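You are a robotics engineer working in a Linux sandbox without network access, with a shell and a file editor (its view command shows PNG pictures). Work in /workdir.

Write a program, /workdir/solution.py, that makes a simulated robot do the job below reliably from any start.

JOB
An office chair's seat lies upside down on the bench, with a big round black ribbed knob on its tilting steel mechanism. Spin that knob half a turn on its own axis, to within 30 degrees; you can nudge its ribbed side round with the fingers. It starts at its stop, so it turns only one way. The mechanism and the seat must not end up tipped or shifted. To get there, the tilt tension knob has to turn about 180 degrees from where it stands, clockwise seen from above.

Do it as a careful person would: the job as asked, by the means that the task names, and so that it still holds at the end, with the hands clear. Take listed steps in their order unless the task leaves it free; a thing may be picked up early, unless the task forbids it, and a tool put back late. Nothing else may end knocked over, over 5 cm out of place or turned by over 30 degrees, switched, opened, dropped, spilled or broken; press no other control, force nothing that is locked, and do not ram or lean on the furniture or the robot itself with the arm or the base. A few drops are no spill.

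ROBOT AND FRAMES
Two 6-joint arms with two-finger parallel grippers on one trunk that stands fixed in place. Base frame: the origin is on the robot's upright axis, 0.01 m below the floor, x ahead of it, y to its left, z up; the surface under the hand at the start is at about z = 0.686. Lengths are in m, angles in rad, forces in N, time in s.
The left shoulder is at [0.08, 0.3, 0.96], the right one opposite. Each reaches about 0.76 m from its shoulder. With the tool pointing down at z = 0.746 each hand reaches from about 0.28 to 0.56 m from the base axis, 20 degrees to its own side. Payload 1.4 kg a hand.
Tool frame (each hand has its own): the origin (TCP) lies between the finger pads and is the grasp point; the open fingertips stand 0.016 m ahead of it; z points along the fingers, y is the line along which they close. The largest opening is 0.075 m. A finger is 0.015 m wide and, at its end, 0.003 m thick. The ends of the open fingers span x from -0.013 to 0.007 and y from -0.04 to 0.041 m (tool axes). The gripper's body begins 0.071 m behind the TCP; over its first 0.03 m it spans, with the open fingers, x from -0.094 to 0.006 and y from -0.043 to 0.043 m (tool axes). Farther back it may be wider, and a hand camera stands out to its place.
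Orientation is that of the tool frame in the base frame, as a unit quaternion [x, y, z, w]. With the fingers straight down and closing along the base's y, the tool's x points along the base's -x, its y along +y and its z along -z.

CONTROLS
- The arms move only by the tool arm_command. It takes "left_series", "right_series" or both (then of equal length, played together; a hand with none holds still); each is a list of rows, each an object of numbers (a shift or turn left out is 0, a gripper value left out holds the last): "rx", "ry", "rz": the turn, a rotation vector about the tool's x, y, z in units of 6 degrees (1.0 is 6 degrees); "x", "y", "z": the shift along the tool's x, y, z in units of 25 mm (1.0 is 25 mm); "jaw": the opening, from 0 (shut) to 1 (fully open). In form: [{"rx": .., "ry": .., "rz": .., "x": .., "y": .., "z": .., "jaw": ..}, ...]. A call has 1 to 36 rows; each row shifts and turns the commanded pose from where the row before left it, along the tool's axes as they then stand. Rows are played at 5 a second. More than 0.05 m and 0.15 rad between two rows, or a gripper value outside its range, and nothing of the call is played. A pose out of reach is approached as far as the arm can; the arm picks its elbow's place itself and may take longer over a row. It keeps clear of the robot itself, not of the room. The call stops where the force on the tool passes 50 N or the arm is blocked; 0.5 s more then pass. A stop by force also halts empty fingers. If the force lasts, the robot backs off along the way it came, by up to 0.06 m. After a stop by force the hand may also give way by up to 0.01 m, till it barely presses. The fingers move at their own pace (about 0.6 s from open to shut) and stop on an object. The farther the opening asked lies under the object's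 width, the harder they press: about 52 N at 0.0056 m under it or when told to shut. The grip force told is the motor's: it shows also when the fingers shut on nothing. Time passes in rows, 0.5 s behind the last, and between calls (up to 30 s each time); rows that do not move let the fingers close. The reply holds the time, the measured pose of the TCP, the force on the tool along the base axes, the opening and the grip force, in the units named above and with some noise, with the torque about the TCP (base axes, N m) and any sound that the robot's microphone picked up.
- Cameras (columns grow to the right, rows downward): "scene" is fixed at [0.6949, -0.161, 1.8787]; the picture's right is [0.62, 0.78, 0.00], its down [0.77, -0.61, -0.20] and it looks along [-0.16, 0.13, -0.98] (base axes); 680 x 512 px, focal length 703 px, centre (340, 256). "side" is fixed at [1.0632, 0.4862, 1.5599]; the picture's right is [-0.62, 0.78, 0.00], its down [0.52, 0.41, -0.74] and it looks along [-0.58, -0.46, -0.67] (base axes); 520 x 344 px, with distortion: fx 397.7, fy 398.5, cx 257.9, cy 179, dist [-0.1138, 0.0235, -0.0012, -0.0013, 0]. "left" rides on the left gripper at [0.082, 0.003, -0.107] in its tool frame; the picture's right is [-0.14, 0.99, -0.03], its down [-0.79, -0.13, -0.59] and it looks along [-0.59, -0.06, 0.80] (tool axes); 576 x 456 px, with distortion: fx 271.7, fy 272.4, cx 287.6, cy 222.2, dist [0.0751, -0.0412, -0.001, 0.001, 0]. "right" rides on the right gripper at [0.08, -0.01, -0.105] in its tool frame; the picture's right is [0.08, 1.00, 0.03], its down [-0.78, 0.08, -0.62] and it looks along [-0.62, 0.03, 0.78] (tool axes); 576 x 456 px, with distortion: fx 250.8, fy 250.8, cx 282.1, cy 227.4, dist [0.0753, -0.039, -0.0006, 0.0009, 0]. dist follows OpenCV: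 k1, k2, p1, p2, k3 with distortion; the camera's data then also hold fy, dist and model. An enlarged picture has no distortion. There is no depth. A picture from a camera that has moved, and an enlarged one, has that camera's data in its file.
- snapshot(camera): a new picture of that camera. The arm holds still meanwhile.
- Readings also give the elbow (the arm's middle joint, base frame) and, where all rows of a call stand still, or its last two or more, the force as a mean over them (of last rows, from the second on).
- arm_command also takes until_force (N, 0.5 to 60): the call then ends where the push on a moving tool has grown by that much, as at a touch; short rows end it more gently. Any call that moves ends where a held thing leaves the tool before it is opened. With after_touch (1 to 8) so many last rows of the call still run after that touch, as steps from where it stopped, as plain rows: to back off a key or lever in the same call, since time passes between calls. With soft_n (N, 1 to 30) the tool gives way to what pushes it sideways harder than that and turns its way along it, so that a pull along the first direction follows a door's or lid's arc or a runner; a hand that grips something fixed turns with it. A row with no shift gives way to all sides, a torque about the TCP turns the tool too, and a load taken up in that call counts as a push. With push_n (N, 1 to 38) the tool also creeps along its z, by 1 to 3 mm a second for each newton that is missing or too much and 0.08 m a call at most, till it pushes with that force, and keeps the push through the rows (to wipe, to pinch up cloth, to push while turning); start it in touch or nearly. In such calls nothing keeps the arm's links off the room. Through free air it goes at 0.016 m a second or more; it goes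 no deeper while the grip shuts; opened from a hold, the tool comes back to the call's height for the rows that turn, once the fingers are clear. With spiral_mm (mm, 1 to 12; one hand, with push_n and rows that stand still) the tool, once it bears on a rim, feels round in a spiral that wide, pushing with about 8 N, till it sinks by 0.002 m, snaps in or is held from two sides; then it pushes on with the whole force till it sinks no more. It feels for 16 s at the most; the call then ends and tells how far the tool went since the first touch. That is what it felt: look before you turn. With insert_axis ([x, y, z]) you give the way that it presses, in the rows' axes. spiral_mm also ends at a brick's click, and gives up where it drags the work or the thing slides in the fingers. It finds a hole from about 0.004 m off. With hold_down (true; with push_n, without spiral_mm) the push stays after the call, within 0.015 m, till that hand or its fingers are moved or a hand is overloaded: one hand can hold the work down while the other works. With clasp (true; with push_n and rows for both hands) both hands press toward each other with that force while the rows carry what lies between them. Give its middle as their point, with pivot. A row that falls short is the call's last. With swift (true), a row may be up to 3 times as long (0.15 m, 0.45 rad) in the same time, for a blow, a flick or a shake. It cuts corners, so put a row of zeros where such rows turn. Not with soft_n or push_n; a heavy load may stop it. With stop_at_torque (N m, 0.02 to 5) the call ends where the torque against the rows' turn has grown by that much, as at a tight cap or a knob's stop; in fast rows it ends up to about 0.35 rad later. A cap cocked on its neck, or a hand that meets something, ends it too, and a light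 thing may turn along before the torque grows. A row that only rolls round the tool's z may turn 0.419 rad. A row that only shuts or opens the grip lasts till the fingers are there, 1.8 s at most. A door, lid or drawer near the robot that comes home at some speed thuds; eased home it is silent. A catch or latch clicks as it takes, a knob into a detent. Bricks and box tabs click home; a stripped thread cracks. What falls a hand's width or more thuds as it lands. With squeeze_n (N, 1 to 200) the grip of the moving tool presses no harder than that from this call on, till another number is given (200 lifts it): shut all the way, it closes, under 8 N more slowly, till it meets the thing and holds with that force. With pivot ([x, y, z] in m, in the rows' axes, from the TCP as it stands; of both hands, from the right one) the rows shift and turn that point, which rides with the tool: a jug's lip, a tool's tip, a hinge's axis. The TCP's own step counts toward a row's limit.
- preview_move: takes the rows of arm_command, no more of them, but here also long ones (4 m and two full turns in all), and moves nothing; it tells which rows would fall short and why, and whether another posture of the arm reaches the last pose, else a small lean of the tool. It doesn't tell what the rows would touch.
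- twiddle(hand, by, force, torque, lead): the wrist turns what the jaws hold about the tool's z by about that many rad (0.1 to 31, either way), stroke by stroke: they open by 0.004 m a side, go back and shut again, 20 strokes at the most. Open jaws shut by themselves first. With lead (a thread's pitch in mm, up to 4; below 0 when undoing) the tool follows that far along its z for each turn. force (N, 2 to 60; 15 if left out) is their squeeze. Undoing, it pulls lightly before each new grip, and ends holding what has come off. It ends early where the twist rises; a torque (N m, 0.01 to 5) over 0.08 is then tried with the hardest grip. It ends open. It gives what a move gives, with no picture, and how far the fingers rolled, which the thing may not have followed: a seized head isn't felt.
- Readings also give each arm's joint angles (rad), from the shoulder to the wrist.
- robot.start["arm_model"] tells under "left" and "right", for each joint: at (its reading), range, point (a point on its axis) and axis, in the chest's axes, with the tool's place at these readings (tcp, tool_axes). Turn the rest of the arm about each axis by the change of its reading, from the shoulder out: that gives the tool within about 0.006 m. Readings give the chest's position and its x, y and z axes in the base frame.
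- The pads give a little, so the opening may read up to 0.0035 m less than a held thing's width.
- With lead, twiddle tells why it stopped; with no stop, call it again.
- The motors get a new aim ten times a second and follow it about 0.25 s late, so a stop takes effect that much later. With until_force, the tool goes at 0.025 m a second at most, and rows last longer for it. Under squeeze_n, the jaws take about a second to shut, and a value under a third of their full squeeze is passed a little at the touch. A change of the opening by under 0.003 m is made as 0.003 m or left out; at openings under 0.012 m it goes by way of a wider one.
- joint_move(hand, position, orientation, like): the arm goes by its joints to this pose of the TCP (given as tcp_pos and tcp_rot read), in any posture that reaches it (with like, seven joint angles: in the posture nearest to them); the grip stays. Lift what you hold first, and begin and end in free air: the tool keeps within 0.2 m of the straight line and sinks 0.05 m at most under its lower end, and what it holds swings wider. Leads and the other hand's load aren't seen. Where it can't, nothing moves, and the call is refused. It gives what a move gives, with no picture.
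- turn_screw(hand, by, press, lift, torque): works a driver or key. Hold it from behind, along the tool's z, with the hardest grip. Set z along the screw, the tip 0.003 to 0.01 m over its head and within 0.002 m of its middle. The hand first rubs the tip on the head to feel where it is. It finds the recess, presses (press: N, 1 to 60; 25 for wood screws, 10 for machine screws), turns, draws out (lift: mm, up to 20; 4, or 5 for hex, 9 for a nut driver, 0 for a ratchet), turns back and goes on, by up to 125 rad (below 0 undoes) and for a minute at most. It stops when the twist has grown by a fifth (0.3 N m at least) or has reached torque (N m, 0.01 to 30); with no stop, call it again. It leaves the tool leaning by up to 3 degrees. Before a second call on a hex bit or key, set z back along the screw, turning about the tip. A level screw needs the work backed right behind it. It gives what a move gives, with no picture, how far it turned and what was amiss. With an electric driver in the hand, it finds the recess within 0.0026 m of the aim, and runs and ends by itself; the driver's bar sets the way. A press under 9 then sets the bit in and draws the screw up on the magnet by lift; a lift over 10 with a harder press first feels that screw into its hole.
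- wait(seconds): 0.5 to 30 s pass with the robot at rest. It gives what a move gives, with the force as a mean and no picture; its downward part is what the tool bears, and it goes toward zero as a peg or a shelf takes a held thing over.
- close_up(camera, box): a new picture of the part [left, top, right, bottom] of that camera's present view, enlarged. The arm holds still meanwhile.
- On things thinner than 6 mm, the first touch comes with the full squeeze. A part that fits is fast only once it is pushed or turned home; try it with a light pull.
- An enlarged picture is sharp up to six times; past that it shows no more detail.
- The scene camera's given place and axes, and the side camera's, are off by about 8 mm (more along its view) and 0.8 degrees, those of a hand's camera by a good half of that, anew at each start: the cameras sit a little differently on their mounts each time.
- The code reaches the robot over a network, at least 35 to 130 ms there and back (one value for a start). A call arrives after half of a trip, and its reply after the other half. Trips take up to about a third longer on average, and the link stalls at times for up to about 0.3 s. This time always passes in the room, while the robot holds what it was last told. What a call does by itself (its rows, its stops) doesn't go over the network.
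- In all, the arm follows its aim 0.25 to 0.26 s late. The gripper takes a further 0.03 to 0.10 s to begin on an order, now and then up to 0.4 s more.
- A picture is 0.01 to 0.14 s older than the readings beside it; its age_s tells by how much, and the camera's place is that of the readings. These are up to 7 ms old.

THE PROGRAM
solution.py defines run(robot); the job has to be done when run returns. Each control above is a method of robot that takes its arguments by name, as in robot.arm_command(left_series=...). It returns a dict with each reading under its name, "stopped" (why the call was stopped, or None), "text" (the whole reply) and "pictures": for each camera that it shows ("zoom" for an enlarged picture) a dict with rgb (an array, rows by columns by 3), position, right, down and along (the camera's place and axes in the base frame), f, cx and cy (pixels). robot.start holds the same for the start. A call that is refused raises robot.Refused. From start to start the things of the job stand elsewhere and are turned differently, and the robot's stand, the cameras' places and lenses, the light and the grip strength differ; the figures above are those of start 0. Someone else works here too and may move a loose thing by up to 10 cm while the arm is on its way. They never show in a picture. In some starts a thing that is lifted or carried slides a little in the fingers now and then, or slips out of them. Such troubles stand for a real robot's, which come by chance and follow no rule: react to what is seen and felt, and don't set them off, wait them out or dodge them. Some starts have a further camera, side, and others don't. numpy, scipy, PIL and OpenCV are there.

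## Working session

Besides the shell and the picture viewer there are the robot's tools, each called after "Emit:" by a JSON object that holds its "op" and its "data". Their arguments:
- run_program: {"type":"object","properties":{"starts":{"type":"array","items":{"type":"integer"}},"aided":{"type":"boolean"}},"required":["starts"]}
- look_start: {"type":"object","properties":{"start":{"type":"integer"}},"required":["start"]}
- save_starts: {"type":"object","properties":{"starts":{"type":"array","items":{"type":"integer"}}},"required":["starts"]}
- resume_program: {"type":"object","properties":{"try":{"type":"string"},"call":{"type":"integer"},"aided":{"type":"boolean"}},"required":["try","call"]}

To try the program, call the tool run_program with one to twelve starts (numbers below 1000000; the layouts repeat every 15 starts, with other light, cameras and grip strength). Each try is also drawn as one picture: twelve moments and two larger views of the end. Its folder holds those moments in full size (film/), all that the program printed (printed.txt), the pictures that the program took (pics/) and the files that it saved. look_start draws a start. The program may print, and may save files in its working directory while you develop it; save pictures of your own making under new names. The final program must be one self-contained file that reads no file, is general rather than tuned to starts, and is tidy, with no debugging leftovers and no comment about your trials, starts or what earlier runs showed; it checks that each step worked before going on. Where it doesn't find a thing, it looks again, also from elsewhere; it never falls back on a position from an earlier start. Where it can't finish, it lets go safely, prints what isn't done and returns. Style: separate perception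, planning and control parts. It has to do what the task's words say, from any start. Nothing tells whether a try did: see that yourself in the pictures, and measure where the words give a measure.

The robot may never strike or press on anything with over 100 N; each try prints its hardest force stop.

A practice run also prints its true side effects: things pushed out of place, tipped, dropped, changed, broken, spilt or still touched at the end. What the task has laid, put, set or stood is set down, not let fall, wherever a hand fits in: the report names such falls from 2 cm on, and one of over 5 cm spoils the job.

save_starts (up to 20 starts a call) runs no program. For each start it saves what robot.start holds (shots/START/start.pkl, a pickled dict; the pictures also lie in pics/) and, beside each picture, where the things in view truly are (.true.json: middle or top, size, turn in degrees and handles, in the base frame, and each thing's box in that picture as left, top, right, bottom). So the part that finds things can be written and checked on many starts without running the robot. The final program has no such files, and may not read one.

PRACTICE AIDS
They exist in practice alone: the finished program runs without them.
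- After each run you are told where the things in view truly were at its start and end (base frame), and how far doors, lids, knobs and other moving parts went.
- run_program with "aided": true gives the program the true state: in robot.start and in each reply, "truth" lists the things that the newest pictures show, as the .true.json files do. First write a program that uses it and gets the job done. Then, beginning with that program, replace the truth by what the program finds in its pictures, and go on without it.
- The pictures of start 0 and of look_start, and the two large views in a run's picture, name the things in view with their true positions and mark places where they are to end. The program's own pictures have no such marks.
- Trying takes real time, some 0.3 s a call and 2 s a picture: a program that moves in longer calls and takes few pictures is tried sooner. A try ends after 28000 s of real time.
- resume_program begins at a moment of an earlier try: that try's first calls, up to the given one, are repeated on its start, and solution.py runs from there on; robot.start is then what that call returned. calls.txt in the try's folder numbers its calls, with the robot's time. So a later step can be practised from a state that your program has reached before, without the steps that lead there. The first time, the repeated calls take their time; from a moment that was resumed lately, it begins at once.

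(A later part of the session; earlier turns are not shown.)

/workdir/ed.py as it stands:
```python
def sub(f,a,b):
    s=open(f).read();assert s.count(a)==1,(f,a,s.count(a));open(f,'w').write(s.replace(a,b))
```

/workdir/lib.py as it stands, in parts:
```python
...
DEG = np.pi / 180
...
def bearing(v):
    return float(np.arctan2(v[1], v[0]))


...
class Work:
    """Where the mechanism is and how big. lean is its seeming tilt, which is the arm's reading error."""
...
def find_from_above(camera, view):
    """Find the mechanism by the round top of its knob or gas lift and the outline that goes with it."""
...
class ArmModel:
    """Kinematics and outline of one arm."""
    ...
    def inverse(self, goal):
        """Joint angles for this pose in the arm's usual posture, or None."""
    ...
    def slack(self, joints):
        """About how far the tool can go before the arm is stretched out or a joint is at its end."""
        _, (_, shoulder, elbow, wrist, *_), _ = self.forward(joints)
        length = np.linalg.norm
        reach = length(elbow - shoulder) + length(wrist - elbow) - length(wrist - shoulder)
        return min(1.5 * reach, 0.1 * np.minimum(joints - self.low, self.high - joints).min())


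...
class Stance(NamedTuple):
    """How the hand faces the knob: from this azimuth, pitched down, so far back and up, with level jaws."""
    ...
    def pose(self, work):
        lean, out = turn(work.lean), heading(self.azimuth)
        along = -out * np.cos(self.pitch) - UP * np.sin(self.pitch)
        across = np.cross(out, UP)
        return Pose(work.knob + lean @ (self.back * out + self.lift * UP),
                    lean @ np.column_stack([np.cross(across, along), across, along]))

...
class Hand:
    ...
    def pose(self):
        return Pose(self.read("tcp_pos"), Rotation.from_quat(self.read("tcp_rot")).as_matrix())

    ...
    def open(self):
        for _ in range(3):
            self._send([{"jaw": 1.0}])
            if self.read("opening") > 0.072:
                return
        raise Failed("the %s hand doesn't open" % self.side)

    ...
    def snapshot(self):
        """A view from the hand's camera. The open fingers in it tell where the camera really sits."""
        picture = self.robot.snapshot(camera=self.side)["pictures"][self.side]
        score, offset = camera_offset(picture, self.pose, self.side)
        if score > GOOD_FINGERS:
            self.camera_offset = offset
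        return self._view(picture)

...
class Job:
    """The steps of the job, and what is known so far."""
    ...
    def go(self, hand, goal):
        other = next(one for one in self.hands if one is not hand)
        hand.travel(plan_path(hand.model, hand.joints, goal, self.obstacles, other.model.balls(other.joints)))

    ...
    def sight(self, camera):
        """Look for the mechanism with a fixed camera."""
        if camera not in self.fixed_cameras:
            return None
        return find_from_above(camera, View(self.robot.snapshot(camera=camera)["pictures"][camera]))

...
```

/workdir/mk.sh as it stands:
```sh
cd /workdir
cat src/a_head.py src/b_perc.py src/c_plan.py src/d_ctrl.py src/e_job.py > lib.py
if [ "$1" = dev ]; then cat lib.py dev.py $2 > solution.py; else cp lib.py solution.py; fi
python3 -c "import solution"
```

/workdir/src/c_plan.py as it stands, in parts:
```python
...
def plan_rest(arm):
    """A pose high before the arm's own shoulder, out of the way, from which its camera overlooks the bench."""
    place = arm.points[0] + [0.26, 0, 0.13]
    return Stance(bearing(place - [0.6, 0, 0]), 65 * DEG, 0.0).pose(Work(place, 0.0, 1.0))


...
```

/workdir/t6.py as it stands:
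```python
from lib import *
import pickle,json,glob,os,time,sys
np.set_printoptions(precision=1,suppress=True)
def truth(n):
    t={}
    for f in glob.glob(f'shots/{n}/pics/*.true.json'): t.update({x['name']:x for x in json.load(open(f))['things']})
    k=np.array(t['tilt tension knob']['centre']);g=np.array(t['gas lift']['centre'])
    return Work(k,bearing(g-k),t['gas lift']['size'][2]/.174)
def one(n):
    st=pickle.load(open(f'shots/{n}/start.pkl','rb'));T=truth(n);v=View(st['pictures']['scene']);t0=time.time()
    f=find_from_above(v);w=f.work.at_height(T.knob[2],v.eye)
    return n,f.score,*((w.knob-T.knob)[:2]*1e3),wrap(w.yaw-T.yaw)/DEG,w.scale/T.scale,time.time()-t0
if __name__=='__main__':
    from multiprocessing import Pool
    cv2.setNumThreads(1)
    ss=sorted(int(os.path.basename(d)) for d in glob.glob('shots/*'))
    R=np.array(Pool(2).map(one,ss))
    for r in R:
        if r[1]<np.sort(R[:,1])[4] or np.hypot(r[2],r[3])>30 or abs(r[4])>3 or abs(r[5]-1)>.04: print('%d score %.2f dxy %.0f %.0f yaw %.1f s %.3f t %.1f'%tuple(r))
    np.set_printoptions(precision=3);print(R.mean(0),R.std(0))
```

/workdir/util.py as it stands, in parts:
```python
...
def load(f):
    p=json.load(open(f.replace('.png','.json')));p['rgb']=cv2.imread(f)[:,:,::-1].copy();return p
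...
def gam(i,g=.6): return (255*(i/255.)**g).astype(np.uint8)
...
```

Emit:
{"op": "run_program", "data": {"starts": [0,3,4,5,8,7], "aided": true}}

```text
start 0: the program ran to its end; ended at 136 s after 69 calls; force stops 0; side effects: none; picture: runs/016_start0/film.png
truly, at the start (base frame, m): tilt tension knob middle [0.585, -0.04, 0.839], turned to 0.0 degrees (shut 0.0, open 720.0); chair seat middle [0.536, -0.012, 0.728], turned 61.0 degrees; left-hand loop armrest middle [0.487, -0.511, 0.741], turned -113.0 degrees; seat height lever middle [0.611, 0.176, 0.802], turned to -0.0 degrees (shut 0.0, open 9.0); machine screw middle [0.513, -0.093, 0.763], turned -129.0 degrees; machine screw middle [0.465, -0.481, 0.691], turned -146.0 degrees; machine screw middle [0.458, -0.504, 0.691], turned 102.0 degrees; small trim screw middle [0.505, -0.484, 0.688], turned -91.0 degrees; machine screw middle [0.44, -0.539, 0.691], turned 72.0 degrees; machine screw middle [0.482, -0.536, 0.691], turned -8.0 degrees; right-hand loop armrest middle [0.453, -0.545, 0.728], turned -115.0 degrees; gas lift middle [0.511, 0.001, 0.888], turned 45.0 degrees; tilt housing middle [0.548, -0.019, 0.788], turned to -0.0 degrees (shut 0.0, open 10.0); chair tilt mechanism middle [0.531, -0.01, 0.777], turned 61.0 degrees; small trim screw middle [0.466, -0.582, 0.688], turned -161.0 degrees; long cross-head screwdriver middle [0.686, 0.024, 0.77], turned 137.0 degrees
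truly, at the end (base frame, m): tilt tension knob middle [0.585, -0.04, 0.839], turned to 176.8 degrees (shut 0.0, open 720.0); chair seat middle [0.536, -0.012, 0.728], turned 61.0 degrees; seat height lever middle [0.611, 0.175, 0.802], turned to -0.0 degrees (shut 0.0, open 9.0); gas lift middle [0.51, 0.001, 0.888], turned 45.0 degrees; gas lift outer tube middle [0.51, 0.001, 1.064], slid to -0.0 (shut 0.0, open 0.097); long cross-head screwdriver middle [0.686, 0.024, 0.77], turned 137.0 degrees; chair tilt mechanism middle [0.53, -0.01, 0.777], turned 61.0 degrees; tilt housing middle [0.547, -0.02, 0.788], turned to -0.0 degrees (shut 0.0, open 10.0); machine screw middle [0.513, -0.093, 0.763], turned -129.0 degrees; left-hand loop armrest middle [0.487, -0.511, 0.741], turned -113.0 degrees; machine screw middle [0.465, -0.481, 0.691], turned -146.0 degrees; machine screw middle [0.651, -0.02, 0.768], turned 61.0 degrees; machine screw middle [0.458, -0.504, 0.691], turned 102.0 degrees; right-hand loop armrest middle [0.453, -0.545, 0.728], turned -115.0 degrees; machine screw middle [0.44, -0.539, 0.691], turned 72.0 degrees
truly, parts that move: tilt tension knob turns from 0 (shut) to 720 (open) degrees: 0 at the start, 0 to 176.8 on the way, 176.8 at the end; seat height lever turns from 0 (shut) to 9 (open) degrees: -0 at the start, -0 to -0 on the way, -0 at the end; tilt housing turns from 0 (shut) to 10 (open) degrees: -0 at the start, -0 to -0 on the way, -0 at the end; gas lift outer tube slides from 0 (shut) to 97 (open) mm: -0 at the start, -0 to -0 on the way, -0 at the end
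The knob is turned by 175 degrees clockwise. The mechanism stayed in place.

start 3: the program ran to its end; ended at 40 s after 32 calls; force stops 0; side effects: none; picture: runs/016_start3/film.png
truly, at the start (base frame, m): tilt tension knob middle [0.616, -0.107, 0.924], turned to 0.0 degrees (shut 0.0, open 720.0); chair seat middle [0.565, -0.071, 0.8], turned 55.0 degrees; machine screw middle [0.531, -0.158, 0.839], turned -135.0 degrees; tilt housing middle [0.577, -0.08, 0.867], turned to -0.0 degrees (shut 0.0, open 10.0); chair tilt mechanism middle [0.559, -0.068, 0.855], turned 55.0 degrees; left-hand loop armrest middle [0.453, -0.618, 0.815], turned -119.0 degrees; gas lift middle [0.538, -0.053, 0.978], turned 39.0 degrees; machine screw middle [0.433, -0.582, 0.759], turned -152.0 degrees; seat height lever middle [0.669, 0.128, 0.883], turned to -0.0 degrees (shut 0.0, open 9.0); machine screw middle [0.422, -0.607, 0.759], turned 96.0 degrees; machine screw middle [0.398, -0.643, 0.759], turned 66.0 degrees; machine screw middle [0.691, -0.092, 0.845], turned 55.0 degrees; machine screw middle [0.445, -0.644, 0.759], turned -14.0 degrees; right-hand loop armrest middle [0.412, -0.652, 0.8], turned -121.0 degrees; mobile phone middle [0.758, -0.421, 0.758], turned 144.0 degrees; gas lift outer tube middle [0.538, -0.053, 1.174], slid to -0.0 (shut 0.0, open 0.107)
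truly, at the end (base frame, m): tilt tension knob middle [0.616, -0.107, 0.924], turned to 0.0 degrees (shut 0.0, open 720.0); chair seat middle [0.565, -0.071, 0.8], turned 55.0 degrees; machine screw middle [0.531, -0.158, 0.839], turned -135.0 degrees; gas lift middle [0.538, -0.053, 0.978], turned 39.0 degrees; gas lift outer tube middle [0.538, -0.053, 1.174], slid to -0.0 (shut 0.0, open 0.107); tilt housing middle [0.577, -0.08, 0.867], turned to -0.0 degrees (shut 0.0, open 10.0); chair tilt mechanism middle [0.559, -0.068, 0.855], turned 55.0 degrees; left-hand loop armrest middle [0.453, -0.618, 0.815], turned -119.0 degrees; seat height lever middle [0.669, 0.128, 0.883], turned to -0.0 degrees (shut 0.0, open 9.0); machine screw middle [0.433, -0.582, 0.759], turned -152.0 degrees; machine screw middle [0.422, -0.607, 0.759], turned 96.0 degrees
truly, parts that move: tilt tension knob turns from 0 (shut) to 720 (open) degrees: 0 at the start, 0 to 0 on the way, 0 at the end; tilt housing turns from 0 (shut) to 10 (open) degrees: -0 at the start, -0 to -0 on the way, -0 at the end; seat height lever turns from 0 (shut) to 9 (open) degrees: -0 at the start, -0 to -0 on the way, -0 at the end; gas lift outer tube slides from 0 (shut) to 107 (open) mm: -0 at the start, -0 to -0 on the way, -0 at the end
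Attempt 1 ended: no camera shows the mechanism.
Attempt 2 ended: no camera shows the mechanism.
Attempt 3 ended: no camera shows the mechanism.
Attempt 4 ended: no camera shows the mechanism.
Not finished: the knob is turned by 0 of 180 degrees.

start 4: the program ran to its end; ended at 194 s after 86 calls; force stops 0; side effects: none; picture: runs/016_start4/film.png
truly, at the start (base frame, m): tilt tension knob middle [0.651, -0.036, 0.898], turned to 0.0 degrees (shut 0.0, open 720.0); chair seat middle [0.6, -0.001, 0.778], turned 57.0 degrees; left-hand loop armrest middle [0.503, -0.534, 0.793], turned -118.0 degrees; machine screw middle [0.482, -0.5, 0.738], turned -151.0 degrees; machine screw middle [0.472, -0.524, 0.738], turned 97.0 degrees; machine screw middle [0.569, -0.087, 0.816], turned -142.0 degrees; machine screw middle [0.45, -0.56, 0.738], turned 67.0 degrees; right-hand loop armrest middle [0.463, -0.568, 0.778], turned -120.0 degrees; machine screw middle [0.495, -0.56, 0.738], turned -13.0 degrees; seat height lever middle [0.698, 0.194, 0.858], turned to -0.0 degrees (shut 0.0, open 9.0); gas lift middle [0.574, 0.015, 0.951], turned 41.0 degrees; tilt housing middle [0.612, -0.01, 0.843], turned to -0.0 degrees (shut 0.0, open 10.0); chair tilt mechanism middle [0.595, 0.001, 0.831], turned 57.0 degrees; long cross-head screwdriver middle [0.765, 0.024, 0.824], turned 132.0 degrees; gas lift outer tube middle [0.574, 0.015, 1.14], slid to -0.0 (shut 0.0, open 0.104); machine screw middle [0.724, -0.02, 0.822], turned 57.0 degrees
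truly, at the end (base frame, m): tilt tension knob middle [0.65, -0.036, 0.898], turned to 180.7 degrees (shut 0.0, open 720.0); chair seat middle [0.6, -0.001, 0.778], turned 57.0 degrees; seat height lever middle [0.698, 0.193, 0.858], turned to -0.0 degrees (shut 0.0, open 9.0); gas lift middle [0.574, 0.015, 0.951], turned 40.0 degrees; chair tilt mechanism middle [0.595, 0.001, 0.831], turned 56.0 degrees; tilt housing middle [0.612, -0.01, 0.843], turned to -0.0 degrees (shut 0.0, open 10.0); left-hand loop armrest middle [0.503, -0.534, 0.793], turned -118.0 degrees; machine screw middle [0.482, -0.5, 0.738], turned -151.0 degrees; machine screw middle [0.569, -0.087, 0.816], turned -142.0 degrees; long cross-head screwdriver middle [0.765, 0.024, 0.824], turned 132.0 degrees; machine screw middle [0.472, -0.524, 0.738], turned 97.0 degrees; right-hand loop armrest middle [0.463, -0.568, 0.778], turned -120.0 degrees; gas lift outer tube middle [0.574, 0.015, 1.14], slid to -0.0 (shut 0.0, open 0.104); machine screw middle [0.45, -0.56, 0.738], turned 67.0 degrees; machine screw middle [0.495, -0.56, 0.738], turned -13.0 degrees
truly, parts that move: tilt tension knob turns from 0 (shut) to 720 (open) degrees: 0 at the start, 0 to 180.7 on the way, 180.7 at the end; seat height lever turns from 0 (shut) to 9 (open) degrees: -0 at the start, -0 to -0 on the way, -0 at the end; tilt housing turns from 0 (shut) to 10 (open) degrees: -0 at the start, -0 to -0 on the way, -0 at the end; gas lift outer tube slides from 0 (shut) to 104 (open) mm: -0 at the start, -0 to -0 on the way, -0 at the end
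Attempt 1 ended: injected.
The knob is turned by 180 degrees clockwise. The mechanism stayed in place.

start 5: the program ran to its end; ended at 184 s after 82 calls; force stops 0; side effects: none; picture: runs/016_start5/film.png
truly, at the start (base frame, m): tilt tension knob middle [0.562, 0.078, 0.786], turned to 0.0 degrees (shut 0.0, open 720.0); chair seat middle [0.513, 0.1, 0.679], turned 67.0 degrees; gas lift outer tube middle [0.487, 0.11, 1.0], slid to -0.0 (shut 0.0, open 0.092); gas lift middle [0.487, 0.11, 0.833], turned 51.0 degrees; tilt housing middle [0.525, 0.094, 0.737], turned to -0.0 degrees (shut 0.0, open 10.0); chair tilt mechanism middle [0.508, 0.102, 0.727], turned 67.0 degrees; machine screw middle [0.499, 0.021, 0.713], turned -123.0 degrees; seat height lever middle [0.566, 0.286, 0.751], turned to -0.0 degrees (shut 0.0, open 9.0); long cross-head screwdriver middle [0.652, 0.149, 0.72], turned 143.0 degrees
truly, at the end (base frame, m): tilt tension knob middle [0.561, 0.078, 0.785], turned to 182.3 degrees (shut 0.0, open 720.0); chair seat middle [0.513, 0.1, 0.679], turned 67.0 degrees; gas lift outer tube middle [0.487, 0.11, 1.0], slid to -0.0 (shut 0.0, open 0.092); gas lift middle [0.487, 0.11, 0.833], turned 50.0 degrees; tilt housing middle [0.524, 0.094, 0.737], turned to -0.0 degrees (shut 0.0, open 10.0); chair tilt mechanism middle [0.507, 0.101, 0.727], turned 66.0 degrees; machine screw middle [0.499, 0.021, 0.713], turned -123.0 degrees; seat height lever middle [0.567, 0.285, 0.751], turned to -0.0 degrees (shut 0.0, open 9.0); left-hand loop armrest middle [0.512, -0.379, 0.692], turned -107.0 degrees; right-hand loop armrest middle [0.483, -0.414, 0.68], turned -110.0 degrees; long cross-head screwdriver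 middle [0.652, 0.148, 0.72], turned 143.0 degrees; machine screw middle [0.489, -0.352, 0.644], turned -141.0 degrees; machine screw middle [0.484, -0.375, 0.644], turned 107.0 degrees; machine screw middle [0.47, -0.41, 0.644], turned 77.0 degrees
truly, parts that move: tilt tension knob turns from 0 (shut) to 720 (open) degrees: 0 at the start, 0 to 182.3 on the way, 182.3 at the end; gas lift outer tube slides from 0 (shut) to 92 (open) mm: -0 at the start, -0 to -0 on the way, -0 at the end; tilt housing turns from 0 (shut) to 10 (open) degrees: -0 at the start, -0 to -0 on the way, -0 at the end; seat height lever turns from 0 (shut) to 9 (open) degrees: -0 at the start, -0 to -0 on the way, -0 at the end
Attempt 1 ended: the knob isn't where it was.
The knob is turned by 180 degrees clockwise. The mechanism stayed in place.

start 8: the program ran to its end; ended at 158 s after 78 calls; force stops 0; side effects: none; picture: runs/016_start8/film.png
truly, at the start (base frame, m): tilt tension knob middle [0.664, -0.051, 0.897], turned to 0.0 degrees (shut 0.0, open 720.0); chair seat middle [0.613, -0.017, 0.776], turned 58.0 degrees; left-hand loop armrest middle [0.525, -0.551, 0.791], turned -117.0 degrees; machine screw middle [0.503, -0.517, 0.736], turned -150.0 degrees; machine screw middle [0.583, -0.103, 0.814], turned -133.0 degrees; machine screw middle [0.494, -0.541, 0.736], turned 98.0 degrees; machine screw middle [0.472, -0.578, 0.736], turned 68.0 degrees; right-hand loop armrest middle [0.486, -0.585, 0.776], turned -119.0 degrees; machine screw middle [0.517, -0.577, 0.736], turned -12.0 degrees; seat height lever middle [0.707, 0.179, 0.857], turned to -0.0 degrees (shut 0.0, open 9.0); tilt housing middle [0.625, -0.026, 0.841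], turned to -0.0 degrees (shut 0.0, open 10.0); gas lift middle [0.587, -0.001, 0.949], turned 42.0 degrees; chair tilt mechanism middle [0.608, -0.015, 0.83], turned 58.0 degrees; long cross-head screwdriver middle [0.778, 0.011, 0.822], turned 133.0 degrees; gas lift outer tube middle [0.587, -0.001, 1.138], slid to -0.0 (shut 0.0, open 0.104); machine screw middle [0.737, -0.034, 0.82], turned 58.0 degrees
truly, at the end (base frame, m): tilt tension knob middle [0.664, -0.051, 0.896], turned to 182.2 degrees (shut 0.0, open 720.0); chair seat middle [0.613, -0.017, 0.776], turned 58.0 degrees; seat height lever middle [0.707, 0.179, 0.857], turned to -0.0 degrees (shut 0.0, open 9.0); gas lift middle [0.587, -0.002, 0.949], turned 41.0 degrees; chair tilt mechanism middle [0.608, -0.015, 0.83], turned 57.0 degrees; left-hand loop armrest middle [0.525, -0.551, 0.791], turned -117.0 degrees; tilt housing middle [0.625, -0.026, 0.841], turned to -0.0 degrees (shut 0.0, open 10.0); machine screw middle [0.583, -0.103, 0.814], turned -133.0 degrees; gas lift outer tube middle [0.587, -0.002, 1.138], slid to -0.0 (shut 0.0, open 0.104); machine screw middle [0.503, -0.517, 0.736], turned -150.0 degrees; long cross-head screwdriver middle [0.778, 0.011, 0.822], turned 133.0 degrees; machine screw middle [0.494, -0.541, 0.736], turned 98.0 degrees; right-hand loop armrest middle [0.486, -0.585, 0.776], turned -119.0 degrees; machine screw middle [0.472, -0.578, 0.736], turned 68.0 degrees
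truly, parts that move: tilt tension knob turns from 0 (shut) to 720 (open) degrees: 0 at the start, 0 to 182.2 on the way, 182.2 at the end; seat height lever turns from 0 (shut) to 9 (open) degrees: -0 at the start, -0 to -0 on the way, -0 at the end; tilt housing turns from 0 (shut) to 10 (open) degrees: -0 at the start, -0 to -0 on the way, -0 at the end; gas lift outer tube slides from 0 (shut) to 104 (open) mm: -0 at the start, -0 to -0 on the way, -0 at the end
The knob is turned by 180 degrees clockwise. The mechanism stayed in place.

start 7: the program ran to its end; ended at 144 s after 77 calls; force stops 0; side effects: none; picture: runs/016_start7/film.png
truly, at the start (base frame, m): tilt tension knob middle [0.549, -0.01, 0.907], turned to 0.0 degrees (shut 0.0, open 720.0); chair seat middle [0.59, -0.057, 0.784], turned -139.0 degrees; seat height lever middle [0.441, -0.223, 0.866], turned to -0.0 degrees (shut 0.0, open 9.0); long cross-head screwdriver middle [0.42, -0.037, 0.831], turned -63.0 degrees; castor wheel middle [0.295, 0.564, 0.848], turned to 0.0 degrees (shut 0.0, open 360.0); chair castor middle [0.311, 0.572, 0.825], turned 128.0 degrees; castor wheel middle [0.323, 0.586, 0.848], turned to 0.0 degrees (shut 0.0, open 360.0); flat washer middle [0.46, 0.554, 0.739], turned 142.0 degrees; flat washer middle [0.409, 0.564, 0.739], turned 143.0 degrees; machine screw middle [0.473, -0.005, 0.829], turned -139.0 degrees; tilt housing middle [0.58, -0.045, 0.851], turned to -0.0 degrees (shut 0.0, open 10.0); gas lift middle [0.611, -0.08, 0.961], turned -155.0 degrees; chair tilt mechanism middle [0.594, -0.061, 0.839], turned -139.0 degrees; flat washer middle [0.388, 0.62, 0.739], turned -174.0 degrees; castor wheel middle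 [0.486, 0.656, 0.782], turned to -0.0 degrees (shut 0.0, open 360.0); machine screw middle [0.644, 0.019, 0.823], turned 23.0 degrees
truly, at the end (base frame, m): tilt tension knob middle [0.549, -0.009, 0.907], turned to 181.4 degrees (shut 0.0, open 720.0); chair seat middle [0.59, -0.057, 0.784], turned -139.0 degrees; seat height lever middle [0.441, -0.223, 0.866], turned to -0.0 degrees (shut 0.0, open 9.0); long cross-head screwdriver middle [0.42, -0.037, 0.831], turned -63.0 degrees; castor wheel middle [0.295, 0.564, 0.848], turned to 0.0 degrees (shut 0.0, open 360.0); chair castor middle [0.311, 0.572, 0.825], turned 128.0 degrees; castor wheel middle [0.323, 0.586, 0.848], turned to 0.0 degrees (shut 0.0, open 360.0); gas lift middle [0.611, -0.08, 0.961], turned -155.0 degrees; gas lift outer tube middle [0.611, -0.08, 1.155], slid to -0.0 (shut 0.0, open 0.107); machine screw middle [0.473, -0.005, 0.829], turned -139.0 degrees; tilt housing middle [0.58, -0.045, 0.851], turned to -0.0 degrees (shut 0.0, open 10.0); chair tilt mechanism middle [0.594, -0.061, 0.839], turned -139.0 degrees
truly, parts that move: tilt tension knob turns from 0 (shut) to 720 (open) degrees: 0 at the start, 0 to 181.4 on the way, 181.4 at the end; seat height lever turns from 0 (shut) to 9 (open) degrees: -0 at the start, -0 to -0 on the way, -0 at the end; castor wheel turns from 0 (shut) to 360 (open) degrees: 0 at the start, 0 to 0 on the way, 0 at the end; castor wheel turns from 0 (shut) to 360 (open) degrees: 0 at the start, 0 to 0 on the way, 0 at the end; tilt housing turns from 0 (shut) to 10 (open) degrees: -0 at the start, -0 to -0 on the way, -0 at the end; castor wheel turns from 0 (shut) to 360 (open) degrees: -0 at the start, -0 to -0 on the way, -0 at the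 end; gas lift outer tube slides from 0 (shut) to 107 (open) mm: -0 at the start, -0 to -0 on the way, -0 at the end
The knob is turned by 183 degrees clockwise. No fixed camera shows whether the mechanism stayed in place.
```

```bash
cd /workdir && grep -E "above|camoff" runs/016_start3/log.txt | head -4; grep -E "above|camoff|lookout" runs/016_start7/log.txt runs/016_start0/log.txt| head -9; grep -E "close" runs/016_start5/log.txt | head -3;  grep -E "rows|ribs" runs/016_start8/log.txt | sed -E 's/lag.*F \[/F[/; s/ d\[.*//' | sed -n 6,17p; ls runs/016_start3/pics | grep png | head -12; python3 - <<'E'
import cv2,glob,numpy as np
from util import gam
f=lambda p:sorted(glob.glob(p))[1]
cv2.imwrite('a.png',np.hstack([gam(cv2.imread(f('runs/016_start3/pics/*_%s.png'%s))) for s in ('left','right')]))
E
```

```text
    camoff 0.52 [ 7.1 -2.0  2.9]
    above 0.30 [789.3 -32.9 840.8] yaw 13.8 s 0.809 [ 0.0 -0.0] 
    camoff 0.51 [-2.2 -1.7 -3.4]
    above 0.23 [660.7 -72.7 831.3] yaw 141.1 s 0.847 [ 0.0 -0.0] 
runs/016_start7/log.txt:    camoff 0.63 [ 4.3 -1.8 -6.0]
runs/016_start7/log.txt:    above 0.45 [594.7 -62.0 866.0] yaw 311.2 s 1.263 [ 0.0  0.0] 
runs/016_start7/log.txt:    camoff 0.74 [ 3.9 -1.9 -6.0]
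runs/016_start7/log.txt:    lookout 0.47 [567.2 -30.3 892.5] yaw 312.6 s 1.174 [ 1.3  0.6] 
runs/016_start0/log.txt:    above 0.51 [624.9  -3.1 898.3] yaw 151.0 s 0.922 [-0.0 -0.0] 
runs/016_start0/log.txt:    above 0.51 [625.1  -2.9 898.4] yaw 151.0 s 0.922 [-0.0 -0.0] 
runs/016_start0/log.txt:    camoff 0.61 [-0.2  3.0 -3.6]
runs/016_start0/log.txt:    lookout 0.48 [583.0 -41.4 846.4] yaw 152.3 s 0.997 [-0.3 -1.7] 
runs/016_start0/log.txt:    above 0.52 [624.6  -3.2 898.5] yaw 150.7 s 0.922 [-0.0  0.0] 
    close 0.22 [ 526.1   22.5  783.1] yaw 154.4 s 0.950 [ 0.9  4.0] TCP back/side/up [ 115.1   27.6   39.7]
    close 0.28 [ 549.2   13.5  782.2] yaw 153.0 s 0.950 [-2.0 -0.6] TCP back/side/up [ 103.4   45.4   34.9]
    close 0.58 [ 561.6   76.4  786.2] yaw 155.3 s 0.951 [-0.2  0.1] TCP back/side/up [104.3  -7.2  31.7]
t35 rows 5     F[-14.0  -2.8  -0.8] Tz 0.01 open 74.9 0.0   KNOB 0.0
    ribs -0.1 clarity 0.75 (before: 0.0)
t37 rows 1 jaw F[-6.6 -1.1  0.2] Tz 0.01 open 63.7 2.8   KNOB -0.0
t40 rows 13     F[ 8.7  1.1  0.7] Tz 0.09 open 63.4 2.5   KNOB 11.1
t41 rows 1 jaw F[ 5.8  0.5 -1.2] Tz 0.08 open 74.9 0.0   KNOB 11.1
t44 rows 13     F[ 0.4  0.6  0.6] Tz -0.06 open 74.9 0.0   KNOB 11.1
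    ribs -10.2 clarity 0.77 (before: 0.0)
t46 rows 1 jaw F[-6.0 -0.7 -0.2] Tz -0.11 open 62.1 6.6   KNOB 11.1
t50 rows 13     F[ 6.7  0.3 -0.3] Tz 0.05 open 62.1 5.8   KNOB 28.3
t52 rows 1 jaw F[ 5.2  0.8 -1.0] Tz 0.04 open 74.9 0.0   KNOB 28.3
t55 rows 13     F[ 5.6  2.0  0.7] Tz -0.06 open 74.9 0.0   KNOB 28.3
    ribs 0.7 clarity 0.73 (before: 10.1)
000_left.png
000_right.png
000_scene.png
000_side.png
001_scene.png
002_side.png
006_scene.png
007_side.png
008_left.png
009_right.png
010_scene.png
011_side.png
```

View /workdir/a.png

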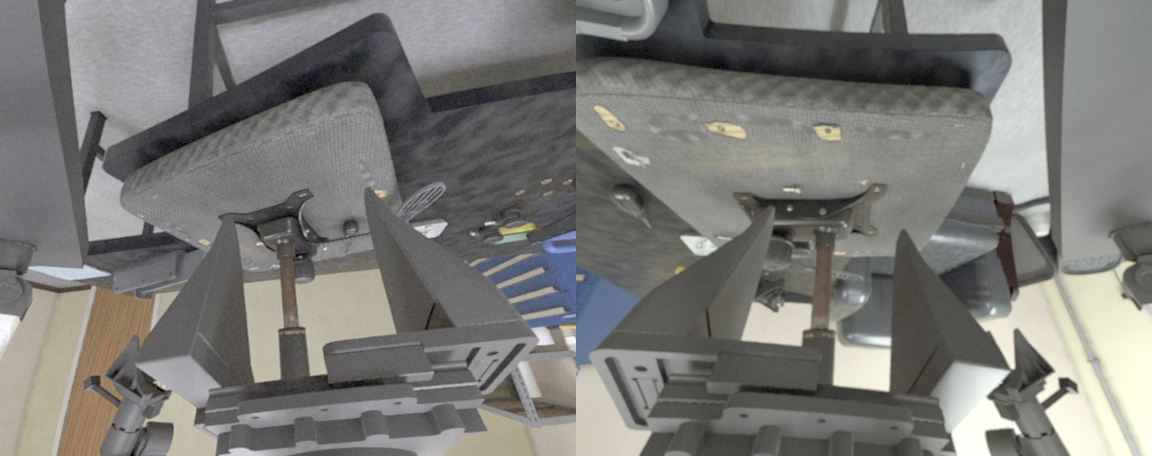

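```bash
cd /workdir && python3 - <<'E'
from t6 import *
st=pickle.load(open('shots/0/start.pkl','rb'));a=ArmModel(st,'right')
for x,z in [(.26,.13),(.26,.3),(.3,.3),(.3,.35),(.34,.3)]:
  for p in (35,45,55,65):
    place=a.points[0]+[x,0,z];P=Stance(bearing(place-[.6,0,0]),p*DEG,0.).pose(Work(place,0.,1.));q=a.inverse(P)
    print(x,z,p,place.round(2),None if q is None else (q.round(2),round(a.slack(q)*1e3)))
print(a.low,a.high)
P=np.array([pickle.load(open(f'shots/{n}/start.pkl','rb'))['pictures']['scene']['position'] for n in range(45)]);print(P.min(0),P.max(0))
E
```

```text
0.26 0.13 35 [ 0.3 -0.3  1.1] (array([-0.4, -0.4,  2. ,  1.1,  0.7, -1. ]), 48)
0.26 0.13 45 [ 0.3 -0.3  1.1] (array([-0.3, -0.3,  1.9,  1.1,  0.9, -1. ]), 39)
0.26 0.13 55 [ 0.3 -0.3  1.1] (array([-0.2, -0.2,  1.8,  1.2,  1.1, -0.9]), 30)
0.26 0.13 65 [ 0.3 -0.3  1.1] (array([-0.1, -0.2,  1.7,  1.3,  1.2, -0.9]), 21)
0.26 0.3 35 [ 0.3 -0.3  1.2] None
0.26 0.3 45 [ 0.3 -0.3  1.2] None
0.26 0.3 55 [ 0.3 -0.3  1.2] None
0.26 0.3 65 [ 0.3 -0.3  1.2] None
0.3 0.3 35 [ 0.4 -0.3  1.2] None
0.3 0.3 45 [ 0.4 -0.3  1.2] None
0.3 0.3 55 [ 0.4 -0.3  1.2] None
0.3 0.3 65 [ 0.4 -0.3  1.2] None
0.3 0.35 35 [ 0.4 -0.3  1.3] None
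0.3 0.35 45 [ 0.4 -0.3  1.3] None
0.3 0.35 55 [ 0.4 -0.3  1.3] None
0.3 0.35 65 [ 0.4 -0.3  1.3] None
0.34 0.3 35 [ 0.4 -0.3  1.2] None
0.34 0.3 45 [ 0.4 -0.3  1.2] None
0.34 0.3 55 [ 0.4 -0.3  1.2] None
0.34 0.3 65 [ 0.4 -0.3  1.2] None
[-2.6 -1.5  0.  -1.5  0.  -2.1] [3.  2.1 3.1 1.5 3.1 2.1]
[ 0.2 -0.4  1.8] [0.9 0.4 2.3]
```

```bash
cd /workdir && python3 - <<'E'
from t6 import *
st=pickle.load(open('shots/0/start.pkl','rb'));a=ArmModel(st,'right');print('%.3f %.3f %.3f'%tuple(a.points[0]))
for x in (.22,.26,.3):
 for z in (.13,.17,.21,.25):
  out=[]
  for p in (30,35,40,45,50,55):
    place=a.points[0]+[x,0,z];P=Stance(bearing(place-[.6,0,0]),p*DEG,0.).pose(Work(place,0.,1.));q=a.inverse(P)
    out.append(None if q is None else round(a.slack(q)*1e3))
  print(x,z,out)
E
```

```text
0.060 -0.300 0.919
0.22 0.13 [39, 38, 36, 33, 30, 27]
0.22 0.17 [25, 24, 21, 19, 16, 12]
0.22 0.21 [11, 9, 7, 4, 0, None]
0.22 0.25 [None, None, None, None, None, None]
0.26 0.13 [52, 48, 43, 39, 35, 30]
0.26 0.17 [37, 33, 28, 24, 19, 15]
0.26 0.21 [22, 18, 13, 8, 3, None]
0.26 0.25 [7, 1, None, None, None, None]
0.3 0.13 [55, 50, 45, 40, 35, 30]
0.3 0.17 [41, 35, 29, 24, 19, 14]
0.3 0.21 [25, 19, 13, 7, 2, None]
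0.3 0.25 [8, 1, None, None, None, None]
```

```bash
cd /workdir && python3 - <<'E'
from ed import sub
sub('src/c_plan.py','[0.26, 0, 0.13]','[0.26, 0, 0.18]')
sub('src/c_plan.py','65 * DEG, 0.0)','45 * DEG, 0.0)')
E
cat > faults2.py <<'E'

def run(robot):
    job = Job(robot)
    for h in job.hands: job.go(h, plan_rest(h.model))
    job.sight('scene')
    for h in job.hands: find_from_above(h.side, h.snapshot())
    print('\n'.join(l for l in _log if 'above' in l))
E
sh mk.sh dev faults2.py
```

```text
(no output)
```

Emit:
{"op": "run_program", "data": {"starts": [3,5,9,13], "aided": true}}

```text
start 3: the program ran to its end; ended at 22 s after 5 calls; force stops 0; side effects: none; picture: runs/017_start3/film.png
truly, at the start (base frame, m): tilt tension knob middle [0.616, -0.107, 0.924], turned to 0.0 degrees (shut 0.0, open 720.0); chair seat middle [0.565, -0.071, 0.8], turned 55.0 degrees; machine screw middle [0.531, -0.158, 0.839], turned -135.0 degrees; tilt housing middle [0.577, -0.08, 0.867], turned to -0.0 degrees (shut 0.0, open 10.0); chair tilt mechanism middle [0.559, -0.068, 0.855], turned 55.0 degrees; left-hand loop armrest middle [0.453, -0.618, 0.815], turned -119.0 degrees; gas lift middle [0.538, -0.053, 0.978], turned 39.0 degrees; machine screw middle [0.433, -0.582, 0.759], turned -152.0 degrees; seat height lever middle [0.669, 0.128, 0.883], turned to -0.0 degrees (shut 0.0, open 9.0); machine screw middle [0.422, -0.607, 0.759], turned 96.0 degrees; machine screw middle [0.398, -0.643, 0.759], turned 66.0 degrees; machine screw middle [0.691, -0.092, 0.845], turned 55.0 degrees; machine screw middle [0.445, -0.644, 0.759], turned -14.0 degrees; right-hand loop armrest middle [0.412, -0.652, 0.8], turned -121.0 degrees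; mobile phone middle [0.758, -0.421, 0.758], turned 144.0 degrees; gas lift outer tube middle [0.538, -0.053, 1.174], slid to -0.0 (shut 0.0, open 0.107)
truly, at the end (base frame, m): tilt tension knob middle [0.616, -0.107, 0.924], turned to 0.0 degrees (shut 0.0, open 720.0); chair seat middle [0.565, -0.071, 0.8], turned 55.0 degrees; gas lift outer tube middle [0.538, -0.053, 1.174], slid to -0.0 (shut 0.0, open 0.107); gas lift middle [0.538, -0.053, 0.978], turned 39.0 degrees; machine screw middle [0.531, -0.158, 0.839], turned -135.0 degrees; tilt housing middle [0.577, -0.08, 0.867], turned to -0.0 degrees (shut 0.0, open 10.0); chair tilt mechanism middle [0.559, -0.068, 0.855], turned 55.0 degrees; seat height lever middle [0.669, 0.128, 0.883], turned to -0.0 degrees (shut 0.0, open 9.0); left-hand loop armrest middle [0.453, -0.618, 0.815], turned -119.0 degrees
truly, parts that move: tilt tension knob turns from 0 (shut) to 720 (open) degrees: 0 at the start, 0 to 0 on the way, 0 at the end; tilt housing turns from 0 (shut) to 10 (open) degrees: -0 at the start, -0 to -0 on the way, -0 at the end; seat height lever turns from 0 (shut) to 9 (open) degrees: -0 at the start, -0 to -0 on the way, -0 at the end; gas lift outer tube slides from 0 (shut) to 107 (open) mm: -0 at the start, -0 to -0 on the way, -0 at the end
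    above 0.50 [ 627.0 -109.3  888.0] yaw 145.9 s 1.163 [-0.0 -0.0] 
    above 0.19 [ 868.1 -372.5  856.8] yaw 106.7 s 0.881 [-0.0  0.0] 
    above 0.22 [623.3 -54.6 858.5] yaw 103.2 s 0.812 [ 0.0  0.0]

start 5: the program ran to its end; ended at 23 s after 5 calls; force stops 0; side effects: none; picture: runs/017_start5/film.png
truly, at the start (base frame, m): tilt tension knob middle [0.562, 0.078, 0.786], turned to 0.0 degrees (shut 0.0, open 720.0); chair seat middle [0.513, 0.1, 0.679], turned 67.0 degrees; gas lift outer tube middle [0.487, 0.11, 1.0], slid to -0.0 (shut 0.0, open 0.092); gas lift middle [0.487, 0.11, 0.833], turned 51.0 degrees; tilt housing middle [0.525, 0.094, 0.737], turned to -0.0 degrees (shut 0.0, open 10.0); chair tilt mechanism middle [0.508, 0.102, 0.727], turned 67.0 degrees; machine screw middle [0.499, 0.021, 0.713], turned -123.0 degrees; seat height lever middle [0.566, 0.286, 0.751], turned to -0.0 degrees (shut 0.0, open 9.0); long cross-head screwdriver middle [0.652, 0.149, 0.72], turned 143.0 degrees
truly, at the end (base frame, m): tilt tension knob middle [0.562, 0.078, 0.786], turned to 0.0 degrees (shut 0.0, open 720.0); chair seat middle [0.513, 0.1, 0.679], turned 67.0 degrees; gas lift outer tube middle [0.487, 0.11, 1.0], slid to -0.0 (shut 0.0, open 0.092); gas lift middle [0.487, 0.11, 0.833], turned 51.0 degrees; seat height lever middle [0.566, 0.286, 0.751], turned to -0.0 degrees (shut 0.0, open 9.0)
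truly, parts that move: tilt tension knob turns from 0 (shut) to 720 (open) degrees: 0 at the start, 0 to 0 on the way, 0 at the end; gas lift outer tube slides from 0 (shut) to 92 (open) mm: -0 at the start, -0 to -0 on the way, -0 at the end; tilt housing turns from 0 (shut) to 10 (open) degrees: -0 at the start, -0 to -0 on the way, -0 at the end; seat height lever turns from 0 (shut) to 9 (open) degrees: -0 at the start, -0 to -0 on the way, -0 at the end
    above 0.54 [ 582.5   63.1  853.4] yaw 156.1 s 0.888 [-0.0  0.0] 
    above 0.19 [ 441.1   97.5  839.9] yaw 345.0 s 1.129 [ 0.0  0.0] 
    above 0.19 [ 445.2 -110.9  859.6] yaw 115.5 s 0.811 [-0.0 -0.0]

start 9: the program ran to its end; ended at 22 s after 5 calls; force stops 0; side effects: none; picture: runs/017_start9/film.png
truly, at the start (base frame, m): tilt tension knob middle [0.668, 0.009, 0.914], turned to 0.0 degrees (shut 0.0, open 720.0); chair seat middle [0.615, 0.043, 0.79], turned 58.0 degrees; left-hand loop armrest middle [0.527, -0.504, 0.806], turned -116.0 degrees; machine screw middle [0.505, -0.469, 0.749], turned -150.0 degrees; machine screw middle [0.496, -0.494, 0.749], turned 98.0 degrees; machine screw middle [0.473, -0.531, 0.749], turned 68.0 degrees; right-hand loop armrest middle [0.487, -0.539, 0.791], turned -119.0 degrees; machine screw middle [0.52, -0.53, 0.749], turned -12.0 degrees; seat height lever middle [0.71, 0.245, 0.873], turned to -0.0 degrees (shut 0.0, open 9.0); machine screw middle [0.585, -0.046, 0.829], turned -146.0 degrees; gas lift middle [0.588, 0.059, 0.968], turned 42.0 degrees; chair tilt mechanism middle [0.61, 0.046, 0.845], turned 58.0 degrees; tilt housing middle [0.628, 0.034, 0.857], turned to -0.0 degrees (shut 0.0, open 10.0); long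 cross-head screwdriver middle [0.783, 0.073, 0.837], turned 134.0 degrees; gas lift outer tube middle [0.588, 0.059, 1.161], slid to -0.0 (shut 0.0, open 0.107); machine screw middle [0.742, 0.027, 0.835], turned 58.0 degrees
truly, at the end (base frame, m): tilt tension knob middle [0.668, 0.009, 0.914], turned to 0.0 degrees (shut 0.0, open 720.0); chair seat middle [0.615, 0.043, 0.79], turned 58.0 degrees; gas lift outer tube middle [0.588, 0.059, 1.161], slid to -0.0 (shut 0.0, open 0.107); gas lift middle [0.588, 0.059, 0.968], turned 42.0 degrees; left-hand loop armrest middle [0.527, -0.504, 0.806], turned -116.0 degrees; machine screw middle [0.505, -0.469, 0.749], turned -150.0 degrees; machine screw middle [0.496, -0.494, 0.749], turned 98.0 degrees; right-hand loop armrest middle [0.487, -0.539, 0.791], turned -119.0 degrees; machine screw middle [0.473, -0.531, 0.749], turned 68.0 degrees
truly, parts that move: tilt tension knob turns from 0 (shut) to 720 (open) degrees: 0 at the start, 0 to 0 on the way, 0 at the end; seat height lever turns from 0 (shut) to 9 (open) degrees: -0 at the start, -0 to -0 on the way, -0 at the end; tilt housing turns from 0 (shut) to 10 (open) degrees: -0 at the start, -0 to -0 on the way, -0 at the end; gas lift outer tube slides from 0 (shut) to 107 (open) mm: -0 at the start, -0 to -0 on the way, -0 at the end
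    above 0.50 [679.1 -13.9 882.6] yaw 148.2 s 1.127 [-0.0 -0.0] 
    above 0.17 [ 526.6 -221.1  846.7] yaw 138.1 s 0.775 [ 0.0 -0.0] 
    above 0.18 [619.5 -21.2 856.1] yaw 112.1 s 1.195 [ 0.0  0.0]

start 13: the program ran to its end; ended at 21 s after 5 calls; force stops 0; side effects: none; picture: runs/017_start13/film.png
truly, at the start (base frame, m): tilt tension knob middle [0.628, -0.062, 0.801], turned to 0.0 degrees (shut 0.0, open 720.0); chair seat middle [0.582, -0.033, 0.693], turned 58.0 degrees; gas lift outer tube middle [0.558, -0.019, 1.019], slid to -0.0 (shut 0.0, open 0.094); gas lift middle [0.558, -0.019, 0.849], turned 42.0 degrees; machine screw middle [0.556, -0.11, 0.727], turned -132.0 degrees; tilt housing middle [0.593, -0.04, 0.752], turned to -0.0 degrees (shut 0.0, open 10.0)
truly, at the end (base frame, m): tilt tension knob middle [0.628, -0.062, 0.801], turned to 0.0 degrees (shut 0.0, open 720.0); chair seat middle [0.582, -0.033, 0.693], turned 58.0 degrees; gas lift outer tube middle [0.558, -0.019, 1.019], slid to -0.0 (shut 0.0, open 0.094); gas lift middle [0.558, -0.019, 0.849], turned 42.0 degrees
truly, parts that move: tilt tension knob turns from 0 (shut) to 720 (open) degrees: 0 at the start, 0 to 0 on the way, 0 at the end; gas lift outer tube slides from 0 (shut) to 94 (open) mm: -0 at the start, -0 to -0 on the way, -0 at the end; tilt housing turns from 0 (shut) to 10 (open) degrees: -0 at the start, -0 to -0 on the way, -0 at the end
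    above 0.45 [603.0 -68.4 876.1] yaw 147.9 s 0.890 [ 0.0  0.0] 
    above 0.10 [ 677.4  210.2  858.8] yaw 24.1 s 1.266 [-0.0 -0.0] 
    above 0.42 [ 554.5 -118.2  849.9] yaw 147.5 s 0.811 [ 0.0  0.0]
```

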